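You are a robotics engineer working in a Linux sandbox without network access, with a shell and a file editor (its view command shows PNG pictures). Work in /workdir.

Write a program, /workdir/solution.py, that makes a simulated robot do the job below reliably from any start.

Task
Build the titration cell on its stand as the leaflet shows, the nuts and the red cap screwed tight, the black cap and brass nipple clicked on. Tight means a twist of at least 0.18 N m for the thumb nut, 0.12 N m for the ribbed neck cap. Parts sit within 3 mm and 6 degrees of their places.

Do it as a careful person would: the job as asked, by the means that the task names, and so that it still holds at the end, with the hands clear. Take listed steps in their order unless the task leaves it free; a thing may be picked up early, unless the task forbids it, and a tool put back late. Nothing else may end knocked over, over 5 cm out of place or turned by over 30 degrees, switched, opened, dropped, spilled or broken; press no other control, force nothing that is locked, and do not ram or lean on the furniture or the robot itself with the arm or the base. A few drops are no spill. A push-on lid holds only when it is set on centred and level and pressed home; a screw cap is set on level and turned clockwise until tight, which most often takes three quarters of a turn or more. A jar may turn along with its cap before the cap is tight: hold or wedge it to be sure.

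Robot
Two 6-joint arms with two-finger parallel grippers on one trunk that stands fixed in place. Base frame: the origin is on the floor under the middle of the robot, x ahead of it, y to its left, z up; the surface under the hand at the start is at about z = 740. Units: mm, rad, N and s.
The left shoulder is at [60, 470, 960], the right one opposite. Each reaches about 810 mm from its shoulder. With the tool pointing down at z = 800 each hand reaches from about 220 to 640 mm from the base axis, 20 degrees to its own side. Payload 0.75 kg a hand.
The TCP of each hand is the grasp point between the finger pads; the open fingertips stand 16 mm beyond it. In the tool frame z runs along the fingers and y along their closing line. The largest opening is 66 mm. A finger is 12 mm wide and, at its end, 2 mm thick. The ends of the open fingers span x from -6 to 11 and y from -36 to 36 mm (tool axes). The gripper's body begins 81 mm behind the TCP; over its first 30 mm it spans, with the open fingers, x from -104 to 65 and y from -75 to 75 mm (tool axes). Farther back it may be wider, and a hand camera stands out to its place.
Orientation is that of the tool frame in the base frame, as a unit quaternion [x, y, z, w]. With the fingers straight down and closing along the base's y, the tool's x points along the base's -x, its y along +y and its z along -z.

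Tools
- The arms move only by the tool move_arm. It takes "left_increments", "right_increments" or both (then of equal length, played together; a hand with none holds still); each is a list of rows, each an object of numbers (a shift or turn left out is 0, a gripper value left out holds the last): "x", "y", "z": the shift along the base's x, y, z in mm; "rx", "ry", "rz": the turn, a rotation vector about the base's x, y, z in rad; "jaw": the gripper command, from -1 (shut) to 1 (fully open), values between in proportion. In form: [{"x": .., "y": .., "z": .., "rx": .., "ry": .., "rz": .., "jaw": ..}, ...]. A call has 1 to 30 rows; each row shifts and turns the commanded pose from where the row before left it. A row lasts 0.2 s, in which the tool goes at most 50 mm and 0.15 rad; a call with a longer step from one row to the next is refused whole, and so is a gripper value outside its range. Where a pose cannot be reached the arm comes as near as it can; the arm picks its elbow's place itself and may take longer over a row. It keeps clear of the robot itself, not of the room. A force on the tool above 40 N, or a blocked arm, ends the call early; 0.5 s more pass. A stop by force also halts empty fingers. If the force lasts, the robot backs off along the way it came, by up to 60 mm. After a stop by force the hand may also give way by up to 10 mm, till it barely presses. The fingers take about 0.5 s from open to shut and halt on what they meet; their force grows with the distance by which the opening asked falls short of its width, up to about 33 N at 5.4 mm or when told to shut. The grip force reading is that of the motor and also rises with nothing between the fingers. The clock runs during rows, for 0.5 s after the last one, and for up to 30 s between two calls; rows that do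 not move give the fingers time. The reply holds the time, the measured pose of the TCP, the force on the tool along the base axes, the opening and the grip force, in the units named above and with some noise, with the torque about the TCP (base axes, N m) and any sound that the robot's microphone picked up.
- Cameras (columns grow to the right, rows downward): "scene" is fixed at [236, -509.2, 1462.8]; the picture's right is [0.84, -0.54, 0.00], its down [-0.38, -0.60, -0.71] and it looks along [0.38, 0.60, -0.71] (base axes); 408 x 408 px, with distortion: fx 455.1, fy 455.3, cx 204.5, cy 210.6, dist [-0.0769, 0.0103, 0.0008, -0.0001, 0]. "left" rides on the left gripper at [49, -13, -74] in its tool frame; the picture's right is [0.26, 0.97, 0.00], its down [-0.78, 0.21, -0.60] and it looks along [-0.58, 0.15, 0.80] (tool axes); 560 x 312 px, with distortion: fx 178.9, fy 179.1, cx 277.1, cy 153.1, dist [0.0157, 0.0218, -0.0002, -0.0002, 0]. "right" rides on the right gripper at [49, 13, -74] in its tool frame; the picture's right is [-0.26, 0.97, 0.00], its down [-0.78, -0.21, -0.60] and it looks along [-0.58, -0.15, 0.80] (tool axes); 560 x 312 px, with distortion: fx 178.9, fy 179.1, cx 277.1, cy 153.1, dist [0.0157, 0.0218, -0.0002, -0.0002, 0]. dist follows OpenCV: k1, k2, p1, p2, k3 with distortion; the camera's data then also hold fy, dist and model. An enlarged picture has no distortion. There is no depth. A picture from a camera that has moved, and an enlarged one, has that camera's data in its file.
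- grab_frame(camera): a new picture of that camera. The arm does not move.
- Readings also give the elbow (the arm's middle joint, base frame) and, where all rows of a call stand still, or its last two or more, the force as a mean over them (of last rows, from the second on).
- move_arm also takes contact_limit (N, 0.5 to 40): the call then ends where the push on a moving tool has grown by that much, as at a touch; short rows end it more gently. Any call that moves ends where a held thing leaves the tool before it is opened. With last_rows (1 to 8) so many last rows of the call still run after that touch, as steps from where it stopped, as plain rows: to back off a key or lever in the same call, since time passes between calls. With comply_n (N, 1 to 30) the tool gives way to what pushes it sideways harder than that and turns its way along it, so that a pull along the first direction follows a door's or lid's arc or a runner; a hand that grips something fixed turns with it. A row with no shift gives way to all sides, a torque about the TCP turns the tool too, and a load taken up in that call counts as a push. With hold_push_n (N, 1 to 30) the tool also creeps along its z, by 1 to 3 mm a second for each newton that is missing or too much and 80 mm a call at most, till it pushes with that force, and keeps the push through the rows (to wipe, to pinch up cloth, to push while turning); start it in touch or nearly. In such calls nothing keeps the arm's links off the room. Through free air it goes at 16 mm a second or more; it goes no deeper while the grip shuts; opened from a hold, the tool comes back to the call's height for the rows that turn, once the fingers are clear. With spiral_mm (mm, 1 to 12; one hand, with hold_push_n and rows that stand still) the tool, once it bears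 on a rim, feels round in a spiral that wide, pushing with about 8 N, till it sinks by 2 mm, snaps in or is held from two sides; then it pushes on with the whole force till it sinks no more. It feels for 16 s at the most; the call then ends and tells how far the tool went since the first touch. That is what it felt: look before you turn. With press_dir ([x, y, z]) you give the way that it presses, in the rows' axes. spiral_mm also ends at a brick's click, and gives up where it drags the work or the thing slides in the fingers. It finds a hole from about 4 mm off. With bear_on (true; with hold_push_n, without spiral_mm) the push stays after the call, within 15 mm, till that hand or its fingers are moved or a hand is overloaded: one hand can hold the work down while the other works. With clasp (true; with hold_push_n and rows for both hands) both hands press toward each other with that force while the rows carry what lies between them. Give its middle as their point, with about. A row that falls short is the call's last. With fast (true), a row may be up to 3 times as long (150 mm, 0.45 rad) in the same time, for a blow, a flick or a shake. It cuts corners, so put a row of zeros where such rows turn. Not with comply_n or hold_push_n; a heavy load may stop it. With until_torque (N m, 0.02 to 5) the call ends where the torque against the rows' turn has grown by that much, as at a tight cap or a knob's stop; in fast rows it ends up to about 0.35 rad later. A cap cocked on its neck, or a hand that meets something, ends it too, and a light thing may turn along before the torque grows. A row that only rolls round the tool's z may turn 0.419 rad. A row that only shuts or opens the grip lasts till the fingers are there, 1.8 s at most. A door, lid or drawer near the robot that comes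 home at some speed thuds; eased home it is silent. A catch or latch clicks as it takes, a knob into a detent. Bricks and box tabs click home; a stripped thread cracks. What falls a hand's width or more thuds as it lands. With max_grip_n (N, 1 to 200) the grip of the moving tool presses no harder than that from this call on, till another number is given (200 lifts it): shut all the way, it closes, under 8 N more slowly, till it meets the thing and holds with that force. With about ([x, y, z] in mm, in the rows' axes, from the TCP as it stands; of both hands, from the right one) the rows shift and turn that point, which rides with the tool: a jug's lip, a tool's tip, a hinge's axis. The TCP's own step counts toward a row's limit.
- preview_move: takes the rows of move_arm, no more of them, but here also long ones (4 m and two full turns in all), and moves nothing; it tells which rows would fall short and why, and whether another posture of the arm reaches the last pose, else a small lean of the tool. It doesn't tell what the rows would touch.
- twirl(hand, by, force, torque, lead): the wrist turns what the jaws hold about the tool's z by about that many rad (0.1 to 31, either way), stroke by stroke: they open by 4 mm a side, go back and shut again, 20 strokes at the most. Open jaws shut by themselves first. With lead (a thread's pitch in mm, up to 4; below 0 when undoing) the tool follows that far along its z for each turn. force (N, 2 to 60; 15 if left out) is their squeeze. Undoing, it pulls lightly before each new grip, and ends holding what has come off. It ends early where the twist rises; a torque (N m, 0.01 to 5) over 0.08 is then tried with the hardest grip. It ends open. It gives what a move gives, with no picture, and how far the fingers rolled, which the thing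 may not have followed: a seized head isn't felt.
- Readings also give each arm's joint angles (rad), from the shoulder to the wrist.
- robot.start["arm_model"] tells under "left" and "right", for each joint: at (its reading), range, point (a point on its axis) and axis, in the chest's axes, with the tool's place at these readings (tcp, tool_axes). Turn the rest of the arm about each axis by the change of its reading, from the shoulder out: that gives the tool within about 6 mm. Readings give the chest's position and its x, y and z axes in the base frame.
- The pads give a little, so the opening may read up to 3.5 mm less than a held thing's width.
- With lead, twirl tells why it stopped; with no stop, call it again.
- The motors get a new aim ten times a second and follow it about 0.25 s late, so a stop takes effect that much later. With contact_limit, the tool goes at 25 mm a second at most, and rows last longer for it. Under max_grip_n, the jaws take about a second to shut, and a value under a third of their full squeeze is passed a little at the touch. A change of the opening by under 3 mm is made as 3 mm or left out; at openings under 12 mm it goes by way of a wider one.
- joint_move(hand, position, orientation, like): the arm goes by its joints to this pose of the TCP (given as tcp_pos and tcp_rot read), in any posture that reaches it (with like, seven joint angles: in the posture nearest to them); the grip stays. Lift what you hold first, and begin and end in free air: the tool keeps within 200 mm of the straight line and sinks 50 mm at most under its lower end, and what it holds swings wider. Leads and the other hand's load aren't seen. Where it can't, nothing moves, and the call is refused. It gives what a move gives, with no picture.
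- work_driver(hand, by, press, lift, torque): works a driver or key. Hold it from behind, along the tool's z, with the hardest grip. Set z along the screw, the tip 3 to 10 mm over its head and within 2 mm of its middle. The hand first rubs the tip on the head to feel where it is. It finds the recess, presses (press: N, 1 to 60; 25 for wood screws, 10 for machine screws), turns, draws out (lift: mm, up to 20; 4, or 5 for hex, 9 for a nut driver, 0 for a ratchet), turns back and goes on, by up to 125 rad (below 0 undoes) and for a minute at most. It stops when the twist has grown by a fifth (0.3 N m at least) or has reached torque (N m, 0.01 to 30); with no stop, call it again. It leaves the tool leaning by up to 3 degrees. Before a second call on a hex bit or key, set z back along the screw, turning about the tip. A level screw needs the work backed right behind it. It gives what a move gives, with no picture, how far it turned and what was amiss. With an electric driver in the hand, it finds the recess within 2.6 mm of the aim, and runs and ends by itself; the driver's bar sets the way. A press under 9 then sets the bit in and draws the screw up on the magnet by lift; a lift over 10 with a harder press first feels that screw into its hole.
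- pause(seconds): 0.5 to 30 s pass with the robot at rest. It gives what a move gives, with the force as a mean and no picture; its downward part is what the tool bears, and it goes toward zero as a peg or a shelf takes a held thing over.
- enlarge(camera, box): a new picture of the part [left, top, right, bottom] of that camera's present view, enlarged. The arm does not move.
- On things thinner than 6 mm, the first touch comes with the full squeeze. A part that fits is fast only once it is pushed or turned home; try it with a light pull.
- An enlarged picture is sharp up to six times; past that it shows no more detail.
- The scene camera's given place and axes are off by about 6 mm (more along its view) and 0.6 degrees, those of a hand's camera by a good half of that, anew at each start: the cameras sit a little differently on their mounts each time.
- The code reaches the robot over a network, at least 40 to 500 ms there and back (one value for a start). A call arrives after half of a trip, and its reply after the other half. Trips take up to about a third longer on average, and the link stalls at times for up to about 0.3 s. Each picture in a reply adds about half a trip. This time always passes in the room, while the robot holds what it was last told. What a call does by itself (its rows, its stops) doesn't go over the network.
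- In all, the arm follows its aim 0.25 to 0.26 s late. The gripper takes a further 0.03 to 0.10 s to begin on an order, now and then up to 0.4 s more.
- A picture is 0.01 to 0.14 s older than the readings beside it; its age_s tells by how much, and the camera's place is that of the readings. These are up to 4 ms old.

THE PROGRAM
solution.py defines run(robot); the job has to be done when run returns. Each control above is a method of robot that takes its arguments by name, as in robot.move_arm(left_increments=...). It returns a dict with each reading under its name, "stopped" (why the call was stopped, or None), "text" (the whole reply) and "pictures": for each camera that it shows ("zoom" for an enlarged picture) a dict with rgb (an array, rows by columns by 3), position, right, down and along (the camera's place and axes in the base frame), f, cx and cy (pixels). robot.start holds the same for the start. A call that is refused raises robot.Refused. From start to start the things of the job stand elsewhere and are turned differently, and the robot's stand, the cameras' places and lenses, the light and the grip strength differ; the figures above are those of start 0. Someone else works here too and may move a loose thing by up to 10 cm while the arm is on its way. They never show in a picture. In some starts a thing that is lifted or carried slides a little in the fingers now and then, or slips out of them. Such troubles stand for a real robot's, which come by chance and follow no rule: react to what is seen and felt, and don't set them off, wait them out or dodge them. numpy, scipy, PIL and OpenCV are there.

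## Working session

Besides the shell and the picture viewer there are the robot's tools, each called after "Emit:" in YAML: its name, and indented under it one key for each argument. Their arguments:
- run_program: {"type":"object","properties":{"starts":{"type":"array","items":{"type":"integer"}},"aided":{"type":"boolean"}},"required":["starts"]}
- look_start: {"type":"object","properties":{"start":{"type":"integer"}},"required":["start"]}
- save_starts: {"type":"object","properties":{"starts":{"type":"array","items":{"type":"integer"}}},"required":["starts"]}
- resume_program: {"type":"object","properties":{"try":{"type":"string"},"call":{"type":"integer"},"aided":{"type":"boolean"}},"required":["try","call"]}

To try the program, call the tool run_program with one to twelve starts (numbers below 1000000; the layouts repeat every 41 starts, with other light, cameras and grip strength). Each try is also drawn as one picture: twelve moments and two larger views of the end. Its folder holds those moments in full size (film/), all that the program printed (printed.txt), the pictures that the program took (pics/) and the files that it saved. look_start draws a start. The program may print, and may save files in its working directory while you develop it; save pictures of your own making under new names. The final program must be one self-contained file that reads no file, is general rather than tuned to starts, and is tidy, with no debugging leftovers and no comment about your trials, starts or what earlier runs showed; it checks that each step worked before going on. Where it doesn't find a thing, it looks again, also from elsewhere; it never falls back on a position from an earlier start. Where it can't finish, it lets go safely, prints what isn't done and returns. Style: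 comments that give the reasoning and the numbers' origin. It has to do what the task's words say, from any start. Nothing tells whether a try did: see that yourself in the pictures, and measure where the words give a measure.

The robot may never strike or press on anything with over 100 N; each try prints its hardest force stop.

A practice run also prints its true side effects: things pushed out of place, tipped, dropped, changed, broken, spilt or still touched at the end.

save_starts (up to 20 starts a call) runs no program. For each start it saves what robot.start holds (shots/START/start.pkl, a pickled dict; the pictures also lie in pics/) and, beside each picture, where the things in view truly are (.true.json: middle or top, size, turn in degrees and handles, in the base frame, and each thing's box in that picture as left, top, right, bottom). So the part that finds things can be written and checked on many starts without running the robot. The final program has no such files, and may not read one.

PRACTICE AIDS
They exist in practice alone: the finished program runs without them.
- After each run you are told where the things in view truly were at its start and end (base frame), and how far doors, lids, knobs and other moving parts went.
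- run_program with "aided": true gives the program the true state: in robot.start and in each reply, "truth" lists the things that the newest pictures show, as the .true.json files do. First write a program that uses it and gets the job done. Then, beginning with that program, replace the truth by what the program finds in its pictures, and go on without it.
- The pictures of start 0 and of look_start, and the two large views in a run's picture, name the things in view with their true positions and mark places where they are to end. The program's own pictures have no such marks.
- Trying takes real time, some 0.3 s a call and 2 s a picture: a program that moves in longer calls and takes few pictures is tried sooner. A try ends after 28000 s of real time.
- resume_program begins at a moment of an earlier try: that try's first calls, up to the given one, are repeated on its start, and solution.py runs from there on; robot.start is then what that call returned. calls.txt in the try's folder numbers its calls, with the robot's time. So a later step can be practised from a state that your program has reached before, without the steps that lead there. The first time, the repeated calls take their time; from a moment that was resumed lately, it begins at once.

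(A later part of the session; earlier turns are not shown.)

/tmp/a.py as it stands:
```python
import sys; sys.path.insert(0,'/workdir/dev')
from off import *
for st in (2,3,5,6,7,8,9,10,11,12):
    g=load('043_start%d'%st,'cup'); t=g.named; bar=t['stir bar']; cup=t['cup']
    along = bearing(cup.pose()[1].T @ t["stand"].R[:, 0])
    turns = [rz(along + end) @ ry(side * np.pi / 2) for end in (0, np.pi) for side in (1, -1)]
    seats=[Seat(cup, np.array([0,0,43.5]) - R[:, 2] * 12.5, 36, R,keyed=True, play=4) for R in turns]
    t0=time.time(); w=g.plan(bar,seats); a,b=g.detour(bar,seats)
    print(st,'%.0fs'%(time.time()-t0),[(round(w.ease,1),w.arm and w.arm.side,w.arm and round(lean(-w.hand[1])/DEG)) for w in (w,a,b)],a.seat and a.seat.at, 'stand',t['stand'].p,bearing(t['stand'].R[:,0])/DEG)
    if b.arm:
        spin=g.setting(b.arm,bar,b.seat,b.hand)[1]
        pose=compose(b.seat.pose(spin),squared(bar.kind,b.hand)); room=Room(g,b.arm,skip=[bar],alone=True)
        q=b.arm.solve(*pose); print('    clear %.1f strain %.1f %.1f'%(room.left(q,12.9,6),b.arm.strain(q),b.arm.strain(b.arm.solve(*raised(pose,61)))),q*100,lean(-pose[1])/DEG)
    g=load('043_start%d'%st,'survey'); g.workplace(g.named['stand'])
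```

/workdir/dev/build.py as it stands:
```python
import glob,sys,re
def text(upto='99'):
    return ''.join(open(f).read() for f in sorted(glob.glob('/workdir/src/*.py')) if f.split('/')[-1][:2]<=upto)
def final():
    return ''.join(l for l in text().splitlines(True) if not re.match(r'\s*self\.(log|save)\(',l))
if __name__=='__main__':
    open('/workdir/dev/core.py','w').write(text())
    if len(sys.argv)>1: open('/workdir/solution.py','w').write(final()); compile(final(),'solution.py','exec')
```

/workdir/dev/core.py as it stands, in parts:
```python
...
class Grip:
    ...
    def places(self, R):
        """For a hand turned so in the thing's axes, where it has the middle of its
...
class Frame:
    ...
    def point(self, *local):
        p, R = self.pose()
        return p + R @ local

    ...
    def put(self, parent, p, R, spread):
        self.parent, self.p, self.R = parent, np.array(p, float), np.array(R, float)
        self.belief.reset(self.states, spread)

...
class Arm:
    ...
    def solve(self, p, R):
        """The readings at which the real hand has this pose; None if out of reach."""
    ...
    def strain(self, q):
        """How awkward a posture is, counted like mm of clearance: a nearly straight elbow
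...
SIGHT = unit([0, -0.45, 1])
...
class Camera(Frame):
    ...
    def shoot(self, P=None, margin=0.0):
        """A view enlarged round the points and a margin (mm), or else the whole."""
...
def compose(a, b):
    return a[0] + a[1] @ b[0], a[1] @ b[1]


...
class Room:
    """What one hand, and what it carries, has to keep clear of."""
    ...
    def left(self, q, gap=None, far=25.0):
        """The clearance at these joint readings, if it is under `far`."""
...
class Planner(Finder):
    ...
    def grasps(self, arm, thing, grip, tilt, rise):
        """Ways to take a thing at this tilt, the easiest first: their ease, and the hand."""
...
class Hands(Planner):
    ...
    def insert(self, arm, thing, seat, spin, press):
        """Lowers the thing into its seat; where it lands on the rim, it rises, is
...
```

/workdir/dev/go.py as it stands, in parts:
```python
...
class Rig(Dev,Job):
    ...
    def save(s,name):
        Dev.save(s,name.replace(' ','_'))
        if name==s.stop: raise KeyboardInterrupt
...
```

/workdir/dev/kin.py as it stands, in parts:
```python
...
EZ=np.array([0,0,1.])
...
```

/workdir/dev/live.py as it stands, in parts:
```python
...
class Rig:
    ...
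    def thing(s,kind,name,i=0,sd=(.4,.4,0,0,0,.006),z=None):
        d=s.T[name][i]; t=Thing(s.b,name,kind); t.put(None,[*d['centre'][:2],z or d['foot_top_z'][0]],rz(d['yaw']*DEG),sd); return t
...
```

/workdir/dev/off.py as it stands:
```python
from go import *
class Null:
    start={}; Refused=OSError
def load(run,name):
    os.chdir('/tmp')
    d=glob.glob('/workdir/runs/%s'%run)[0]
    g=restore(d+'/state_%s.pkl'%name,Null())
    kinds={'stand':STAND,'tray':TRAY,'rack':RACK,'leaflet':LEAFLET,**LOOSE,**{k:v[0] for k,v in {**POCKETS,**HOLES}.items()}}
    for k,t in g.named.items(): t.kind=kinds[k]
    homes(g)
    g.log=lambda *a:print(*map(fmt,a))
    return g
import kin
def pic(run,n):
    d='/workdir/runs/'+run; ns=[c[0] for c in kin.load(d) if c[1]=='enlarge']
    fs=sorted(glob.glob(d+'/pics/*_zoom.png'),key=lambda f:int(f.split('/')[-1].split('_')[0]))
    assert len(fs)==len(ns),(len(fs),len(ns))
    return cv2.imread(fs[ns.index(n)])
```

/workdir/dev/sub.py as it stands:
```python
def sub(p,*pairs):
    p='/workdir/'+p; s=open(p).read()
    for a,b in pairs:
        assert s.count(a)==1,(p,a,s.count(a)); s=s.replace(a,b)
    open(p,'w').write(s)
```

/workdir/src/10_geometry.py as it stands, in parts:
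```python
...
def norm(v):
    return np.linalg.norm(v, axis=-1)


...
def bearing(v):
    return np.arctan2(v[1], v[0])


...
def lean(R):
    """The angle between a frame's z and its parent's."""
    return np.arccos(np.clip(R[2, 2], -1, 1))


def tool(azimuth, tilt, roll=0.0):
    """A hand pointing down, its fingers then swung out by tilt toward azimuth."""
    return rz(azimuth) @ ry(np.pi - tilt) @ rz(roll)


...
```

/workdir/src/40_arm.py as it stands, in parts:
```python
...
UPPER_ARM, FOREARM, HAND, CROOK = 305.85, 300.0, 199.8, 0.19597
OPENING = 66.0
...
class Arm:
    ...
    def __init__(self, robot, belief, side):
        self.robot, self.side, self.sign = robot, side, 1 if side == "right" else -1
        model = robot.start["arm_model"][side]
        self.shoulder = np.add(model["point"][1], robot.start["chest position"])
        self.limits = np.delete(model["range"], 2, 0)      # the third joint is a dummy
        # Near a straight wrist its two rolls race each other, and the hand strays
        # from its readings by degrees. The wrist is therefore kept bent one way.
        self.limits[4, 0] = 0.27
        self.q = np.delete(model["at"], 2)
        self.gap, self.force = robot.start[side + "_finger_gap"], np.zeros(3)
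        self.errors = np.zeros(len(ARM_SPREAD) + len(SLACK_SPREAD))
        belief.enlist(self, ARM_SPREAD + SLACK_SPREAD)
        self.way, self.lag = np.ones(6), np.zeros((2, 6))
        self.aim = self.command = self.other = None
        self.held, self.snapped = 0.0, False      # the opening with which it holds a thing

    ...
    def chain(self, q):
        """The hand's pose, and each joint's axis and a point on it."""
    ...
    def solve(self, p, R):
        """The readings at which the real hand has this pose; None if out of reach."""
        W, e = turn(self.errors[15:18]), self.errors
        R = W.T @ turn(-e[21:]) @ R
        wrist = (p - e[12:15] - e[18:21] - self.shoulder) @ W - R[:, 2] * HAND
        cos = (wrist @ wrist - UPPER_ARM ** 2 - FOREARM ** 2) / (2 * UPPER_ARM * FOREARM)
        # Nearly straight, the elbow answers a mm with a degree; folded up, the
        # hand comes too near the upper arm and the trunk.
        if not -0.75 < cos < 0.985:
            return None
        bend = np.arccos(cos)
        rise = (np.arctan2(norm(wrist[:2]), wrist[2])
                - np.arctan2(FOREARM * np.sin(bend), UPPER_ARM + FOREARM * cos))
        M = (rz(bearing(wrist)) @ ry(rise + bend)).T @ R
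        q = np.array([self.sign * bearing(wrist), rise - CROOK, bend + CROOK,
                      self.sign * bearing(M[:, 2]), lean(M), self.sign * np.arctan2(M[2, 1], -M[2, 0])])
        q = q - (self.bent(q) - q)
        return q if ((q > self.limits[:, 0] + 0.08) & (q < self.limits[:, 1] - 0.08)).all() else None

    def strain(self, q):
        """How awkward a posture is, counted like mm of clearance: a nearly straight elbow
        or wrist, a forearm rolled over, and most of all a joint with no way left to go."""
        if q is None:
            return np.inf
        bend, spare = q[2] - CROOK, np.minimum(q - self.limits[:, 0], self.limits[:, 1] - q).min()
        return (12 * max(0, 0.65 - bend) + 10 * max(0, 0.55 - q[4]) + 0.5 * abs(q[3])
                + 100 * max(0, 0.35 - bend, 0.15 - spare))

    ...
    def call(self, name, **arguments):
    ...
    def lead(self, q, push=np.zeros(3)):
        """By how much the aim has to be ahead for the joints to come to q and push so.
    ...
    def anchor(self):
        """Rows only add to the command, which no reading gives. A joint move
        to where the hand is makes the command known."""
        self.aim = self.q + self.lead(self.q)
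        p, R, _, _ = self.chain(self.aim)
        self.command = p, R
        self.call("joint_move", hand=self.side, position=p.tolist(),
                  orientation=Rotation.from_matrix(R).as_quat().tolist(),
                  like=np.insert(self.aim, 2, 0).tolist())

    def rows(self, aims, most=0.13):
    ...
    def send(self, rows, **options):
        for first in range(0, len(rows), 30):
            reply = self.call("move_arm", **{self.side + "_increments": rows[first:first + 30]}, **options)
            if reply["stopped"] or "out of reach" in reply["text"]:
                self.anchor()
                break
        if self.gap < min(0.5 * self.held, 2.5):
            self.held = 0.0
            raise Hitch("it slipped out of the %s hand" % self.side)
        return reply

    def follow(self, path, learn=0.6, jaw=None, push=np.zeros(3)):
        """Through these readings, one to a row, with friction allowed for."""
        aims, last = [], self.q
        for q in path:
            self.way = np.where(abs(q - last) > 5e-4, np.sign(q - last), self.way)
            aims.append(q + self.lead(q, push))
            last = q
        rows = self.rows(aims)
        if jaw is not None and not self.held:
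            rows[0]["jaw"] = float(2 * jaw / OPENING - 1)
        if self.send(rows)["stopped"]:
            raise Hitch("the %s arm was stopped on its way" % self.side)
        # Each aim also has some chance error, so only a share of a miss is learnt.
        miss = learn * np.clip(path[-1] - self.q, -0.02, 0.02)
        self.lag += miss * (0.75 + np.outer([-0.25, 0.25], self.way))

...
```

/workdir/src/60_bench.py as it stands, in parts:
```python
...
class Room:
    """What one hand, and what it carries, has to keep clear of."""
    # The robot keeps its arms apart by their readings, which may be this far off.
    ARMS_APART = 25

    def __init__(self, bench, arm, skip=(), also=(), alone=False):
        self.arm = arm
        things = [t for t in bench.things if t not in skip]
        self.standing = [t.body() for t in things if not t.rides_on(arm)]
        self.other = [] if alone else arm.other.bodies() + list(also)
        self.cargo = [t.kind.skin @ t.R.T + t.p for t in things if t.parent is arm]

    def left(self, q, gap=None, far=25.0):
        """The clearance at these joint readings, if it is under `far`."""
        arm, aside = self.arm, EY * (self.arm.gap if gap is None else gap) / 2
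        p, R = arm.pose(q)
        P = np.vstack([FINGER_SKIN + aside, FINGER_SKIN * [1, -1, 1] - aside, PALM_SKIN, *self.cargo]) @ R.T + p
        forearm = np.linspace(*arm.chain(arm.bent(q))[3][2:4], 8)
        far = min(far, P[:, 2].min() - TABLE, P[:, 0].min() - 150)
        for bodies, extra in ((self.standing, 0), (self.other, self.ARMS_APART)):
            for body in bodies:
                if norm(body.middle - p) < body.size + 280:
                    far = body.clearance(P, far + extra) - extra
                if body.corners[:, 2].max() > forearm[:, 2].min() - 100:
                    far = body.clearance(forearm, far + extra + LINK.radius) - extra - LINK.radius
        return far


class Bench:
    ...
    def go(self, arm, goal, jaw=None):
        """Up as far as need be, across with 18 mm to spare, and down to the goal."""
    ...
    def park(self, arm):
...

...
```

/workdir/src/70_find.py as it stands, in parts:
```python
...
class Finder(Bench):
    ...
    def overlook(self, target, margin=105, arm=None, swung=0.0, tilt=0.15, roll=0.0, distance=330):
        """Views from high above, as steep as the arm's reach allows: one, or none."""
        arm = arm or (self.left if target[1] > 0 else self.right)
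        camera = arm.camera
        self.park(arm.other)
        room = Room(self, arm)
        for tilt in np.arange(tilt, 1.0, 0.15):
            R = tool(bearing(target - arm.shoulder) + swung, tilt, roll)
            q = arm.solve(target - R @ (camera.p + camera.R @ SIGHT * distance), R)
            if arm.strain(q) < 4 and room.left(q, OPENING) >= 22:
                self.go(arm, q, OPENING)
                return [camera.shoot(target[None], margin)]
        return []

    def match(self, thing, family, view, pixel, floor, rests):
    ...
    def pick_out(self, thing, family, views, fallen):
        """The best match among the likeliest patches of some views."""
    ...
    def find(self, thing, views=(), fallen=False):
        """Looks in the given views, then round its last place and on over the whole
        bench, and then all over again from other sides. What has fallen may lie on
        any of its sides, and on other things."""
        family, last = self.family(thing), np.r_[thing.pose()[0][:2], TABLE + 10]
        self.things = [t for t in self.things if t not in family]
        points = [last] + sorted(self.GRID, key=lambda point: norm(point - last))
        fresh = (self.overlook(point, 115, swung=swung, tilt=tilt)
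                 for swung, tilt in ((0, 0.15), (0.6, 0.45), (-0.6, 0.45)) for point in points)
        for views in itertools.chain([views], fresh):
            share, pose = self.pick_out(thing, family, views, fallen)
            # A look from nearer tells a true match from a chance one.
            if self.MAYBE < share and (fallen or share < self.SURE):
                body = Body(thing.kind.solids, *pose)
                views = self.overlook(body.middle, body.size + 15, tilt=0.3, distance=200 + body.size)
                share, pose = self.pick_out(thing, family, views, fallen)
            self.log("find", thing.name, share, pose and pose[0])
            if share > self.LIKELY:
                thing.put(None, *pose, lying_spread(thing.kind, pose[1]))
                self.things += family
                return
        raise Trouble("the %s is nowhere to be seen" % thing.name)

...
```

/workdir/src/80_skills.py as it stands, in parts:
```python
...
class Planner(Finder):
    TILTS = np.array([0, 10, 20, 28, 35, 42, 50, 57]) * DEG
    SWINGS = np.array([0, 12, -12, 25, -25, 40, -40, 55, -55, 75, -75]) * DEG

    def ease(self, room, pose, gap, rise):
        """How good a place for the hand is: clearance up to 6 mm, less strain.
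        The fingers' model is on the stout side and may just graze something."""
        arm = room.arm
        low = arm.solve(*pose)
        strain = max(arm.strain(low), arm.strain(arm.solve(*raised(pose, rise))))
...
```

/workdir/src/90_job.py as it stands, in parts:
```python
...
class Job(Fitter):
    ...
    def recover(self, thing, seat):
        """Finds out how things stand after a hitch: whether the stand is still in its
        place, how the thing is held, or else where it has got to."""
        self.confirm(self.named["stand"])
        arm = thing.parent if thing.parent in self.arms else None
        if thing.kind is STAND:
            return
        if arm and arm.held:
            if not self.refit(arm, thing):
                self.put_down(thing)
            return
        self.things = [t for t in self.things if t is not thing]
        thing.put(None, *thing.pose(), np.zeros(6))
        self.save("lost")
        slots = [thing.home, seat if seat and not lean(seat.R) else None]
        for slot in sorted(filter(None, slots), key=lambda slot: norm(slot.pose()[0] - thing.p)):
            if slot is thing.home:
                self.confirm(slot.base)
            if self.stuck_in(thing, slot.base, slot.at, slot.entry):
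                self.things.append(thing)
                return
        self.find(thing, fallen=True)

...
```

View /workdir/runs/045_start14/film.png

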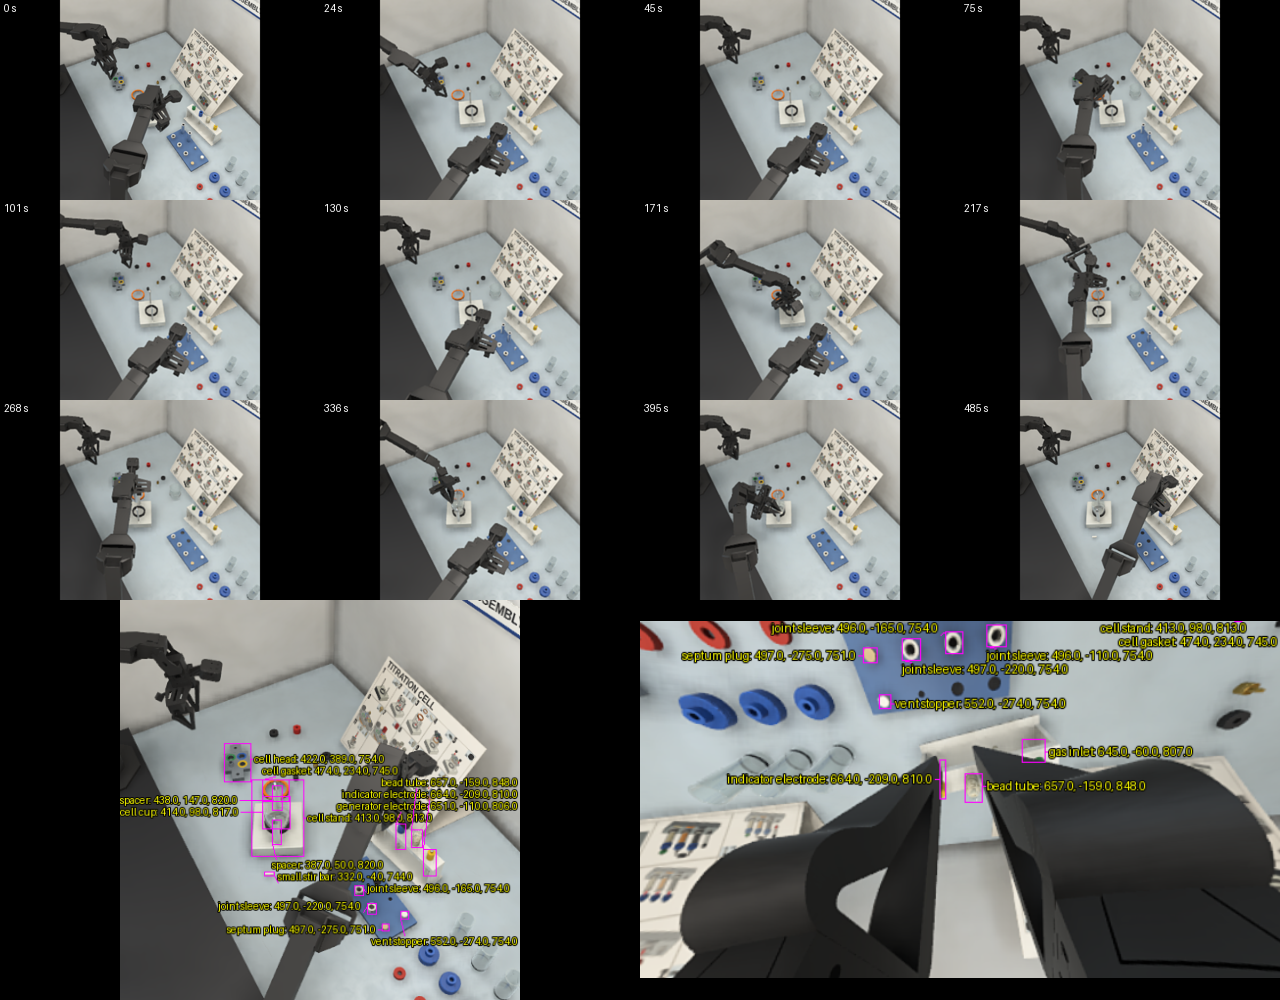

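```bash
cd /workdir; cat > /tmp/b.py <<'EOF'
import sys; sys.path.insert(0,'/workdir/dev')
from off import *
L={c[0]:c for c in kin.load('/workdir/runs/045_start14')}
for n in range(241,262):
    _,name,k,r,_=L[n]
    if name=='enlarge': continue
    rows=k.get('right_increments',[])
    print(n,name,len(rows),np.delete(r['right_joint angles'],2)*100,np.array(r['right_tcp_pos']),r['right_ft_force'],[l for l in r['text'].split('\n') if 'reach' in l or 'stopped' in l])
EOF
python3 /tmp/b.py | cut -c1-420; grep -n 'find\|blob\|LOST' runs/045_start15/log.txt | sed -n '/LOST/,$p' | head -20;  grep -A12 LOST runs/045_start15/log.txt | cut -c1-150
```

```text
241 move_arm 15 [ 127.9   88.1  114.5  -67.5  132.1 -106.8] [324.6 -10.5 815. ] [0.8, -8.1, 5.8] ["right hand out of reach, approached as far as the arm can: row 3 (row 3: the arm would meet the robot's body; short by 4.0 mm and 0.0 rad)"]
242 joint_move 0 [ 127.9   88.3  114.5  -67.5  132.1 -106.8] [324.6 -10.4 815.1] [0.7, -2.2, 3.4] ["stopped (right hand): the arm was blocked (hand on the robot's body); the commanded pose is now the measured one"]
243 move_arm 2 [ 127.8   88.1  114.5  -67.5  132.1 -107. ] [324.8 -10.3 815.4] [0.5, -3.1, 0.7] []
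244 move_arm 9 [ 127.9   77.8  100.   -64.8  143.3 -122.3] [330.1  13.7 909.8] [-0.4, -0.1, -2.7] []
246 move_arm 12 [ 128.1   96.    32.8  -68.1  181.7 -159. ] [ 337.5   35.2 1008.7] [-1.3, -4.1, -2.2] []
247 move_arm 30 [ 127.8   97.4   25.7  -68.2  184.5 -160.4] [ 338.8   34.4 1020.2] [-2.2, -2.9, -0.5] ['right hand out of reach, approached as far as the arm can: row 1 (row 1: the arm is stretched; short by 18.0 mm and 0.052 rad)']
248 joint_move 0 [ 131.1  102.3   23.4  -70.   180.1 -145.2] [ 328.4   53.4 1002.6] [-0.3, -1.2, 0.7] []
249 move_arm 27 [ 52.2  97.4   3.1   4.9 221.   11. ] [ 506.9 -204.1 1041.6] [3.1, 2.2, 3.2] ['stopped in row 27 (right hand): the arm was blocked; the commanded pose is now the measured one']
250 joint_move 0 [ 54.3 100.4   3.5   4.4 214.2  27.1] [ 515.  -187.4 1023.5] [4.0, 2.1, 3.0] []
251 move_arm 22 [ 52.5  96.9   3.1   6.6 217.6  22.5] [ 510.1 -196.8 1044.1] [-1.4, -1.1, 0.2] ['stopped in row 22 (right hand): the arm was blocked; the commanded pose is now the measured one']
252 joint_move 0 [ 54.5 100.2   3.5   6.3 210.7  31.8] [ 518.8 -180.1 1025.3] [5.1, 2.4, 3.7] []
253 move_arm 22 [ 52.7  96.7   3.1   7.3 215.9  25.7] [ 511.3 -193.2 1044.8] [0.2, 0.1, 0.1] ['stopped in row 22 (right hand): the arm was blocked; the commanded pose is now the measured one']
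254 joint_move 0 [ 54.6 100.    3.3   7.2 208.9  34.6] [ 520.2 -176.1 1026.4] [5.7, 2.5, 3.7] []
255 move_arm 22 [ 55.3  98.4   8.9   7.  202.3  37.9] [ 525.5 -167.  1020.5] [-4.4, -3.2, -4.5] ['right hand out of reach, approached as far as the arm can: row 5 (row 5: joint 3 at its end (1 is at the shoulder); short by 9.0 mm and 0.017 rad)']
256 joint_move 0 [ 57.4 101.4   9.6   6.6 195.3  47.1] [ 532.3 -150.2 1002.6] [2.8, 1.6, 3.4] []
257 move_arm 0 [ 57.4 101.8   8.9   6.6 195.3  47.1] [ 532.6 -149.7 1002.5] [3.9, 1.8, 2.9] []
259 move_arm 0 [ 57.4 101.9   8.7   6.6 195.5  47.1] [ 532.6 -149.2 1002.5] [2.1, 1.8, 1.4] []
260 move_arm 22 [ 52.7  98.3   3.1   7.2 212.9  30.2] [ 518.1 -190.  1036.5] [3.9, 2.2, 3.2] ['stopped in row 22 (right hand): the arm was blocked; the commanded pose is now the measured one']
261 joint_move 0 [ 53.4 100.7   3.5   7.  205.1  38.2] [ 530.7 -177.7 1021.9] [6.0, 3.4, 3.4] []
285:304 LOST head it is not where it was
342:312 find head 0.00 None
346:314   blob head 0.18 0 0.62 [331.4 367.6 740. ] 0.00
347:314 find head 0.00 None
351:316   blob head 0.16 0 0.70 [331.6 367.5 740. ] 0.00
352:316 find head 0.00 None
353:318 find head 0.00 None
357:320   blob head 0.20 0 0.27 [331.2 367.7 740. ] 0.00
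358:320 find head 0.27 [331.2 367.7 740. ]
359:322 find head 0.00 None
360:324 find head 0.00 None
361:326 find head 0.00 None
362:328 find head 0.00 None
363:330 find head 0.00 None
364:332 find head 0.00 None
365:335 find head 0.00 None
366:337 find head 0.00 None
367:339 find head 0.00 None
368:341 find head 0.00 None
369:343 find head 0.00 None
304 LOST head it is not where it was
306.110 left stand 0.67 0.65 0.64 0.54 [301  73  49  34] d [ 0.6 -0.2 -0.2] [ 0.   0.  -0.2] 0.44s
306 SAVED lost call 306
308.111 left head 0.30 [357] d [  0.2   2.7 -11.5] [-2.2  5.3  0.1] 0.10s
308.112 left head 0.30 [355] d [-2.6  2.  -7.7] [-1.6 -5.4 -0. ] 0.10s
308.113 left head 0.26 [338] d [-3.2  0.9 -7.9] [ 0.7 -1.9 -0.1] 0.10s
308.114 left head 0.25 [340] d [-1.  -1.1 -4.8] [-2.8 -0.3 -0. ] 0.09s
308.115 left head 0.31 [315] d [  0.2   1.8 -11.2] [0.7 3.9 0.1] 0.09s
308.116 left head 0.29 [337] d [-0.7  4.3 -9.5] [-8.6  3.3 -0. ] 0.16s
308.117 left head 0.27 [330] d [-3.2  2.  -9.2] [ 2.7 -1.6  0. ] 0.16s
308.118 left head 0.28 [306] d [ -1.4   1.3 -12. ] [-2.3 -2.2  0. ] 0.16s
308.119 left head 0.28 [321] d [-1.6 -1.6 -4.3] [-1.2 -0.6 -0. ] 0.10s
308.120 left head 0.28 [304] d [-5.4 -0.8 -6.2] [-2.5 -3.9 -0. ] 0.09s
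```

```bash
cd /workdir; cat > /tmp/b.py <<'EOF'
import sys; sys.path.insert(0,'/workdir/dev')
from off import *
g=load('045_start4','failed'); t=g.named
for k in LOOSE: print(k,t[k].p,end='; ')
print(t['leaflet'].p, bearing(t['leaflet'].R[:,0])/DEG)
c=t['red cap']
for tilt in g.TILTS:
    w=g.grasps(g.left,c,c.kind.grip,tilt,30)
    pose=compose(c.pose(),w[0][1]); q=g.left.solve(*pose)
    print(round(tilt/DEG),[round(x[0],1) for x in w[:4]], q is not None and Room(g,g.left,[c],alone=True).left(q,35))
EOF
python3 /tmp/b.py | sed 's/np.float64//g'; grep -n 'find\|leaflet' runs/045_start4/log.txt | grep -v blob | cut -c1-140 | tail -22
```

```text
head [  0.6   0.5 119.6]; gasket [ 0.  -0.4 75. ]; red cap [760.8 332.2 740. ]; first nut [-55.2  -0.3 133. ]; second nut [ 54.7  -0.1 132.8]; black cap [610.  314.3 740. ]; nipple [648.8 250.  740. ]; cup [ 0.3  0.4 39.8]; [719.2  75.1 742.9] 1.8090632300513492
0 [(-inf), (-inf), (-inf), (-inf)] False
10 [(-inf), (-inf), (-inf), (-inf)] False
20 [(-inf), (-inf), (-inf), (-inf)] False
28 [(-inf), (-inf), (-inf), (-inf)] False
35 [(-inf), (-inf), (-inf), (-inf)] False
42 [(-inf), (-inf), (-inf), (-inf)] False
50 [(-inf), (-inf), (-inf), (-inf)] False
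57 [(-inf), (-inf), (-inf), (-inf)] False
6:5 find stand 0.69 [470.9  95.3 740. ]
19:35.16 right leaflet 0.67 [79] d [ 1.6 26.5 -0.5] [-0.   0.1  1.4] 0.03s
20:35.17 right leaflet 0.67 [80] d [ 1.6 -7.3 -0.8] [-0.1  0.   1.2] 0.02s
21:35.18 right leaflet 0.56 [105] d [-0.4 33.1 -0.2] [0.1 0.3 1.7] 0.02s
22:35.19 right leaflet 0.75 [128] d [ 0.3 21.3 -1.7] [-0.5 -0.   0.5] 0.02s
23:35.20 right leaflet 0.72 [132] d [  8.7 -11.2  -1.4] [0.1 0.1 1. ] 0.03s
24:35.21 right leaflet 0.72 [129] d [ -0.2 -47.5  -1.2] [-0.2 -0.3 -0.6] 0.02s
25:35.22 right leaflet 0.52 [132] d [-2.7  0.2 -0.9] [-0.1  0.   1.4] 0.02s
26:35.23 right leaflet 0.52 [134] d [ 10.8 -32.   -2.1] [-0.   0.3  1.2] 0.02s
27:35.24 right leaflet 0.55 [129] d [-4.6  7.9 -0.7] [-0.   0.1  1.4] 0.02s
28:35.25 right leaflet 0.79 [107] d [-0.8 13.  -0.4] [0.1 0.1 1.7] 0.03s
29:35 leaflet [719.1  75.1 742.8]
38:67 find tray 0.63 [ 399.6 -176.8  740. ]
67:69 find rack 0.60 [ 607.6 -214.3  740. ]
72:69 find head 0.69 [474.5 400.  740. ]
75:69 find gasket 0.71 [468.5 249.7 746. ]
78:69 find red cap 0.73 [760.8 332.2 740. ]
83:69 find first nut 0.65 [566.4 252.2 740. ]
88:69 find second nut 0.60 [581.5 447.9 740. ]
91:69 find black cap 0.64 [610.  314.3 740. ]
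94:69 find nipple 0.70 [648.8 250.  740. ]
111:72 find cup 0.59 [659.6 106.6 740. ]
```

```bash
cd /workdir; cat > /tmp/b.py <<'EOF'
import sys; sys.path.insert(0,'/workdir/dev')
from off import *
g=load('045_start4','failed'); t=g.named
c=t['red cap']; arm=g.left
print(arm.errors[:6]/DEG, arm.errors[6:12]*1000, arm.shoulder)
for tilt in np.arange(30,62,2)*DEG:
    R=tool(bearing(c.p-arm.shoulder),tilt); p=c.point(*c.kind.grip.places(c.R.T@R)[0])
    arm.limits[4,0]=-1
    q=arm.solve(p,R); q2=arm.solve(p+30*EZ,R)
    print(round(tilt/DEG),p,q is not None and (q*100,arm.strain(q),Room(g,g.left,[c],alone=True).left(q,35)),q2 is not None and q2*100)
EOF
python3 /tmp/b.py | sed 's/np.float64//g'; python3 - <<'EOF'
import glob,json
for f in sorted(glob.glob('/workdir/shots/*/pics/*scene.true.json'),key=lambda f:int(f.split('/')[3])):
    d=json.load(open(f)); d=d if isinstance(d,list) else d.get('things',d)
    far=[(t['name'],t.get('middle')) for t in d if t.get('middle') and ((t['middle'][0]-60)**2+(t['middle'][1]-470)**2)**.5>640 and t['middle'][1]>100]
    print(f.split('/')[3],far) if far else None
EOF
```

```text
[-0.6  0.3 -0.3  0.4  0.2  3.2] [ 0.  -0.1 -0.1  2.9  1.5  0. ] [ 59.8 469.9 959.9]
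30 [758.4 332.7 764.1] False False
32 [758.  332.8 764.1] False False
34 [757.6 332.9 764. ] False False
36 [757.2 332.9 763.9] False False
38 [756.8 333.  763.8] False [ 20.5 113.9  70.6  -0.4  63.2  -5.7]
40 [756.4 333.1 763.7] False [ 20.5 111.2  77.7  -0.4  55.3  -5.7]
42 [756.  333.2 763.6] False [ 20.5 109.   83.8  -0.4  47.9  -5.7]
44 [755.6 333.2 763.4] (array([ 20.5, 113.5,  87.2,  -0.3,  36.6,  -5.8]), (8.149333610766444), (5.998691960253495)) [ 20.5 107.2  89.2  -0.4  40.8  -5.8]
46 [755.3 333.3 763.2] (array([ 20.5, 112.2,  91.8,  -0.3,  29.8,  -5.9]), (7.523690943252305), (5.9986378758699175)) [ 20.5 105.8  94.   -0.3  34.   -5.8]
48 [754.9 333.4 763. ] (array([ 20.5, 111.2,  95.9,  -0.2,  23.1,  -6. ]), (7.1752717132661346), (5.9985941044828905)) [ 20.5 104.7  98.2  -0.2  27.3  -5.9]
50 [754.6 333.4 762.8] (array([ 20.5, 110.4,  99.6,  -0. ,  16.7,  -6.1]), (7.072846108739926), (5.998559035431867)) [ 20.5 103.8 102.1  -0.1  20.8  -6. ]
52 [754.3 333.5 762.5] (array([ 20.5, 109.9, 102.9,   0.3,  10.4,  -6.5]), (7.196500145213312), (5.998530429184825)) [ 20.5 103.2 105.5   0.1  14.5  -6.2]
54 [754.  333.6 762.3] (array([ 20.5, 109.6, 105.8,   1.5,   4.3,  -7.7]), (7.530823950409667), (5.998499260191238)) [ 20.5 102.8 108.6   0.6   8.3  -6.7]
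56 [753.8 333.6 762. ] False [ 20.5 102.6 111.4   3.3   2.2  -9.4]
58 [753.5 333.7 761.7] False False
60 [753.4 333.7 761.4] False False
```

```bash
cd /workdir; cat > /tmp/e.py <<'EOF'
import sys; sys.path.insert(0,'/workdir/dev')
from sub import sub
sub('src/40_arm.py',
('self.limits[4, 0] = 0.27','self.limits[4, 0] = 0.31'),
('((q > self.limits[:, 0] + 0.08) & (q < self.limits[:, 1] - 0.08))','((q > self.limits[:, 0] + 0.03) & (q < self.limits[:, 1] - 0.03))'),
('100 * max(0, 0.35 - bend, 0.15 - spare))','80 * max(0, 0.35 - bend, 0.13 - spare))'),
('''        """Rows only add to the command, which no reading gives. A joint move
        to where the hand is makes the command known."""
        self.aim = self.q + self.lead(self.q)
        p, R, _, _ = self.chain(self.aim)
        self.command = p, R
        self.call("joint_move", hand=self.side, position=p.tolist(),
                  orientation=Rotation.from_matrix(R).as_quat().tolist(),
                  like=np.insert(self.aim, 2, 0).tolist())
''','''        """Rows only add to the command, which no reading gives. A joint move to where
        the hand is makes the command known; where that fails, the reading is near it.
        An elbow that has snapped through is bent back on the way."""
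        self.aim = self.q + self.lead(self.q) + max(CROOK + 0.15 - self.q[2], 0) * np.array([0, -0.5, 1, 0, -0.5, 0])
        p, R, _, _ = self.chain(self.aim)
        try:
            failed = self.call("joint_move", hand=self.side, position=p.tolist(), like=np.insert(self.aim, 2, 0).tolist(),
                               orientation=Rotation.from_matrix(R).as_quat().tolist())["stopped"]
        except Hitch:
            failed = True
        self.aim = self.q if failed else self.aim
        self.command = self.chain(self.aim)[:2]
'''),
('''            if reply["stopped"] or "out of reach" in reply["text"]:
                self.anchor()
''','''            reply["stopped"] = reply["stopped"] or "out of reach" in reply["text"]
            if reply["stopped"]:
                self.anchor()
'''),
('self.lag += miss * (0.75 + np.outer([-0.25, 0.25], self.way))','self.lag = np.clip(self.lag + miss * (0.75 + np.outer([-0.25, 0.25], self.way)), -0.05, 0.05)'),
)
sub('src/60_bench.py',
('''    # The robot keeps its arms apart by their readings, which may be this far off.
    ARMS_APART = 25
''','''    # The robot keeps its arms apart, and off its trunk (which ends at x = 160), by
    # their readings; these may be 25 mm off.
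    ARMS_APART, TRUNK = 25, 185
'''),
('P[:, 0].min() - 150','P[:, 0].min() - self.TRUNK'))
sub('src/70_find.py',
('''        camera = arm.camera
        self.park(arm.other)
        room = Room(self, arm)
        for tilt in np.arange(tilt, 1.0, 0.15):
            R = tool(bearing(target - arm.shoulder) + swung, tilt, roll)
            q = arm.solve(target - R @ (camera.p + camera.R @ SIGHT * distance), R)
            if arm.strain(q) < 4 and room.left(q, OPENING) >= 22:
                self.go(arm, q, OPENING)
                return [camera.shoot(target[None], margin)]
        return []
''','''        camera, tilts = arm.camera, np.r_[np.arange(tilt, 1.0, 0.15), np.arange(tilt, -0.5, -0.15)[1:]]
        with contextlib.suppress(Hitch):
            self.park(arm.other)
            room = Room(self, arm)
            for tilt in tilts:
                R = tool(bearing(target - arm.shoulder) + swung, tilt, roll)
                q = arm.solve(target - R @ (camera.p + camera.R @ SIGHT * distance), R)
                if arm.strain(q) < 4 and room.left(q, OPENING) >= 22:
                    self.go(arm, q, OPENING)
                    return [camera.shoot(target[None], margin)]
        return []
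'''),
('''                share, pose = self.pick_out(thing, family, views, fallen)
            self.log("find"''','''                share, pose = self.pick_out(thing, family, views, fallen) if views else (share, pose)
            self.log("find"'''))
sub('src/80_skills.py',('[0, 10, 20, 28, 35, 42, 50, 57]','[0, 10, 20, 28, 35, 41, 46, 51, 57]'))
sub('src/90_job.py',
('''        self.things = [t for t in self.things if t is not thing]
        thing.put(None, *thing.pose(), np.zeros(6))
        self.save("lost")
        slots = [thing.home, seat if seat and not lean(seat.R) else None]
        for slot in sorted(filter(None, slots), key=lambda slot: norm(slot.pose()[0] - thing.p)):
''','''        # What was let go near its pocket or its seat has most likely dropped into that.
        slots = [slot for slot in (thing.home, seat) if slot and thing.parent and not lean(slot.R)
                 and norm((slot.pose()[0] - thing.pose()[0])[:2]) < 40]
        self.things = [t for t in self.things if t is not thing]
        thing.put(None, *thing.pose(), np.zeros(6))
        self.save("lost")
        for slot in slots:
'''))
EOF
python3 /tmp/e.py; python3 dev/build.py; sed -i 's/for st in (2,3,5,6,7,8,9,10,11,12):/for st in (0,4,13,14,15,16,17,18):/; s/043_start/045_start/g; /workplace/d' /tmp/a.py; python3 /tmp/a.py | sed 's/np.float64//g'; grep -B12 -A25 'LOST head' runs/045_start0/log.txt | cut -c1-130
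```

```text
0 4s [(-25.0, None, None), ((0.2), 'right', 51), ((0.7), 'left', 90)] [277.5 -60.  744.5] stand [382.3  84.4 740. ] -86.43472219019812
    clear 1.2 strain 0.0 0.0 [ 86.9  66.9 132.4   2.3 115.2 -64.8] 0.0
4 4s [(-25.0, None, None), ((-0.3), 'right', 51), ((1.7), 'left', 90)] [279.2 -33.7 744.5] stand [398.4  95.  740. ] -85.01302147205365
    clear 1.2 strain 0.0 0.0 [ 85.1  66.8 132.3  -0.4 115.  -69.9] 0.0
13 4s [(-25.0, None, None), ((-0.2), 'right', 51), ((1.5), 'left', 90)] [319.2 -13.7 744.5] stand [422.1  94.5 740. ] -109.25258904823951
    clear 1.2 strain 0.0 0.0 [  82.3   72.2  122.    -1.7  114.8 -110. ] 0.0
14 4s [(-25.0, None, None), ((-0.1), 'right', 46), ((1.4), 'left', 90)] [319.2 -13.7 744.5] stand [418.   93.7 740. ] -118.40393059918921
    clear 1.2 strain 0.0 0.0 [  82.2   71.1  123.9   -4.   122.1 -129.5] 0.0
15 4s [(-25.0, None, None), ((-0.3), 'right', 51), ((1.6), 'left', 90)] [279.2 -13.7 744.5] stand [408.4  98.2 740. ] -95.49216631897407
    clear 1.2 strain 0.0 0.0 [ 82.5  68.7 129.7  -0.9 115.7 -90.7] 0.0
16 4s [(-25.0, None, None), ((0.0), 'right', 46), ((1.6), 'left', 90)] [279.2 -33.7 744.5] stand [380.2  76.7 740. ] -104.04057630256757
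    clear 1.2 strain 0.0 0.0 [ 90.9  69.2 128.7  -4.6 117.6 -94. ] 0.0
17 4s [(-25.0, None, None), ((-0.0), 'right', 57), ((1.9), 'left', 90)] [316.2 -50.8 744.5] stand [414.9 101.8 740. ] -100.15185434522725
    clear 1.2 strain 0.0 0.0 [ 80.9  68.8 128.8  -0.7 118.5 -88.2] 0.0
18 13s [(-25.0, None, None), ((0.3), 'right', 51), ((-4.9), 'right', 100)] [ 317.5 -160.   744.5] stand [365.9  29.9 740. ] -81.83161908888042
    clear 0.3 strain 0.1 0.5 [ 99.5  88.5  92.2  10.1 117.8 -71.7] 10.000000000000012
289.123 right gasket 0.78 0.67 0.69 [413 210 108] d [-0.3  0.5  0.4] [ 0.  0. -0.] 0.50s
290.124 left gasket 0.77 0.63 0.60 [183 105 304] d [ 0.2 -0.6  0.1] [ 0.  -0.  -0.1] 0.21s
290 SEATED gasket [-0.1 -0.1  0.6] 0.06
290 SAVED gasket call 290
290 plan head (8, 'left', 0)
294.125 left head 0.70 [417] d [-0.2  0.7  0.1] [ 0.  -0.   0.1] 0.13s
296.126 left head 0.70 [401] d [ 0.1 -0.1  0.1] [ 0. -0.  0.] 0.25s
297    sink 12.0 [-0.1  0.6 -0.4] [ 0.4 -0.3  1.4]
298    sink 7.0 [0.9 0.4 0.6] [ 0.8 -0.6  1.4]
299    sink 3.0 [-1.4 -0.1 -0.4] [0.6 0.6 1. ]
301 grasped head 15.20 15.50 [ 0.7 -0.8  0.4] [-3.5  1.1  1.1]
302 TEXT stopped in row 5 (left hand): the held thing left the tool; the commanded pose is now the measured one
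303 LOST head it slipped out of the left hand
305.127 left stand 0.65 0.44 0.55 0.46 [121  10   5  18] d [ 0.4 -0.3 -0.2] [ 0.  -0.   0.1] 0.34s
305 SAVED lost call 305
307.128 left head 0.32 [360] d [-2.3  2.2 -7.8] [-2.1 -2.6 -0. ] 0.10s
307.129 left head 0.32 [355] d [-0.2  3.  -8.5] [-0.1 -3.5  0.2] 0.10s
307.130 left head 0.32 [326] d [-1.5  3.2 -8.6] [-4.6  0.1 -0.1] 0.09s
307.131 left head 0.32 [317] d [-1.8  4.6 -9.5] [-5.2  3.7 -0.2] 0.10s
307.132 left head 0.30 [349] d [-2.6  2.6 -7.7] [-1.8 -0.7  0. ] 0.09s
307.133 left head 0.31 [347] d [-2.1  1.8 -6.3] [-6.8  4.1 -0. ] 0.10s
307.134 left head 0.30 [357] d [-1.   1.4 -7.6] [-2.8 -9.3  0.3] 0.10s
307.135 left head 0.31 [314] d [ 1.7  3.8 -6.8] [-0.1 -0.2  0.1] 0.08s
307.136 left head 0.32 [296] d [-1.9  2.9 -7.1] [-2.6  0.9  0. ] 0.09s
307.137 left head 0.30 [298] d [-3.9  2.7 -5. ] [-2.3 -1.2  0. ] 0.09s
307.138 left head 0.33 [327] d [-1.9  4.2 -3.9] [-6.2 -2.1  0.1] 0.10s
307.139 left head 0.27 [338] d [-4.5 -2.4  2. ] [  1.5 -10.   -0.1] 0.10s
307.140 left head 0.31 [284] d [-5.8 -1.6 -5.8] [  4.7 -12.5   0. ] 0.10s
307.141 left head 0.28 [367] d [-4.7  0.2 -5.1] [ 0.4 -6.6 -0.1] 0.09s
307.142 left head 0.27 [374] d [-4.  -3.7  1.5] [ 5.4 -3.4 -0. ] 0.09s
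307.143 left head 0.26 [394] d [-3.8 -1.  -3.1] [ 2.5 -2.5  0.1] 0.09s
307.144 left head 0.25 [386] d [ 0.2 -0.8 -1.1] [ 5.8  4.4 -0.1] 0.11s
307.145 left head 0.33 [327] d [-1.9  4.2 -3.9] [-6.2 -2.1  0.1] 0.13s
309.146 left head 0.32 [290] d [ -0.2   2.1 -11.3] [ 1.7 -0.5  0.1] 0.09s
309.147 left head 0.29 [346] d [-6.8 -0.6 -4.9] [ 4.9 -2.  -0.8] 0.08s
309.148 left head 0.26 [289] d [ 3.8  3.2 -5.6] [-3.4  6.8 -0. ] 0.08s
309.149 left head 0.26 [306] d [-4.6  1.7 -2.7] [-3.6 -2.3  0.1] 0.08s
309.150 left head 0.28 [320] d [-4.3  0.   0.1] [ 2.4 -5.2 -0. ] 0.08s
```

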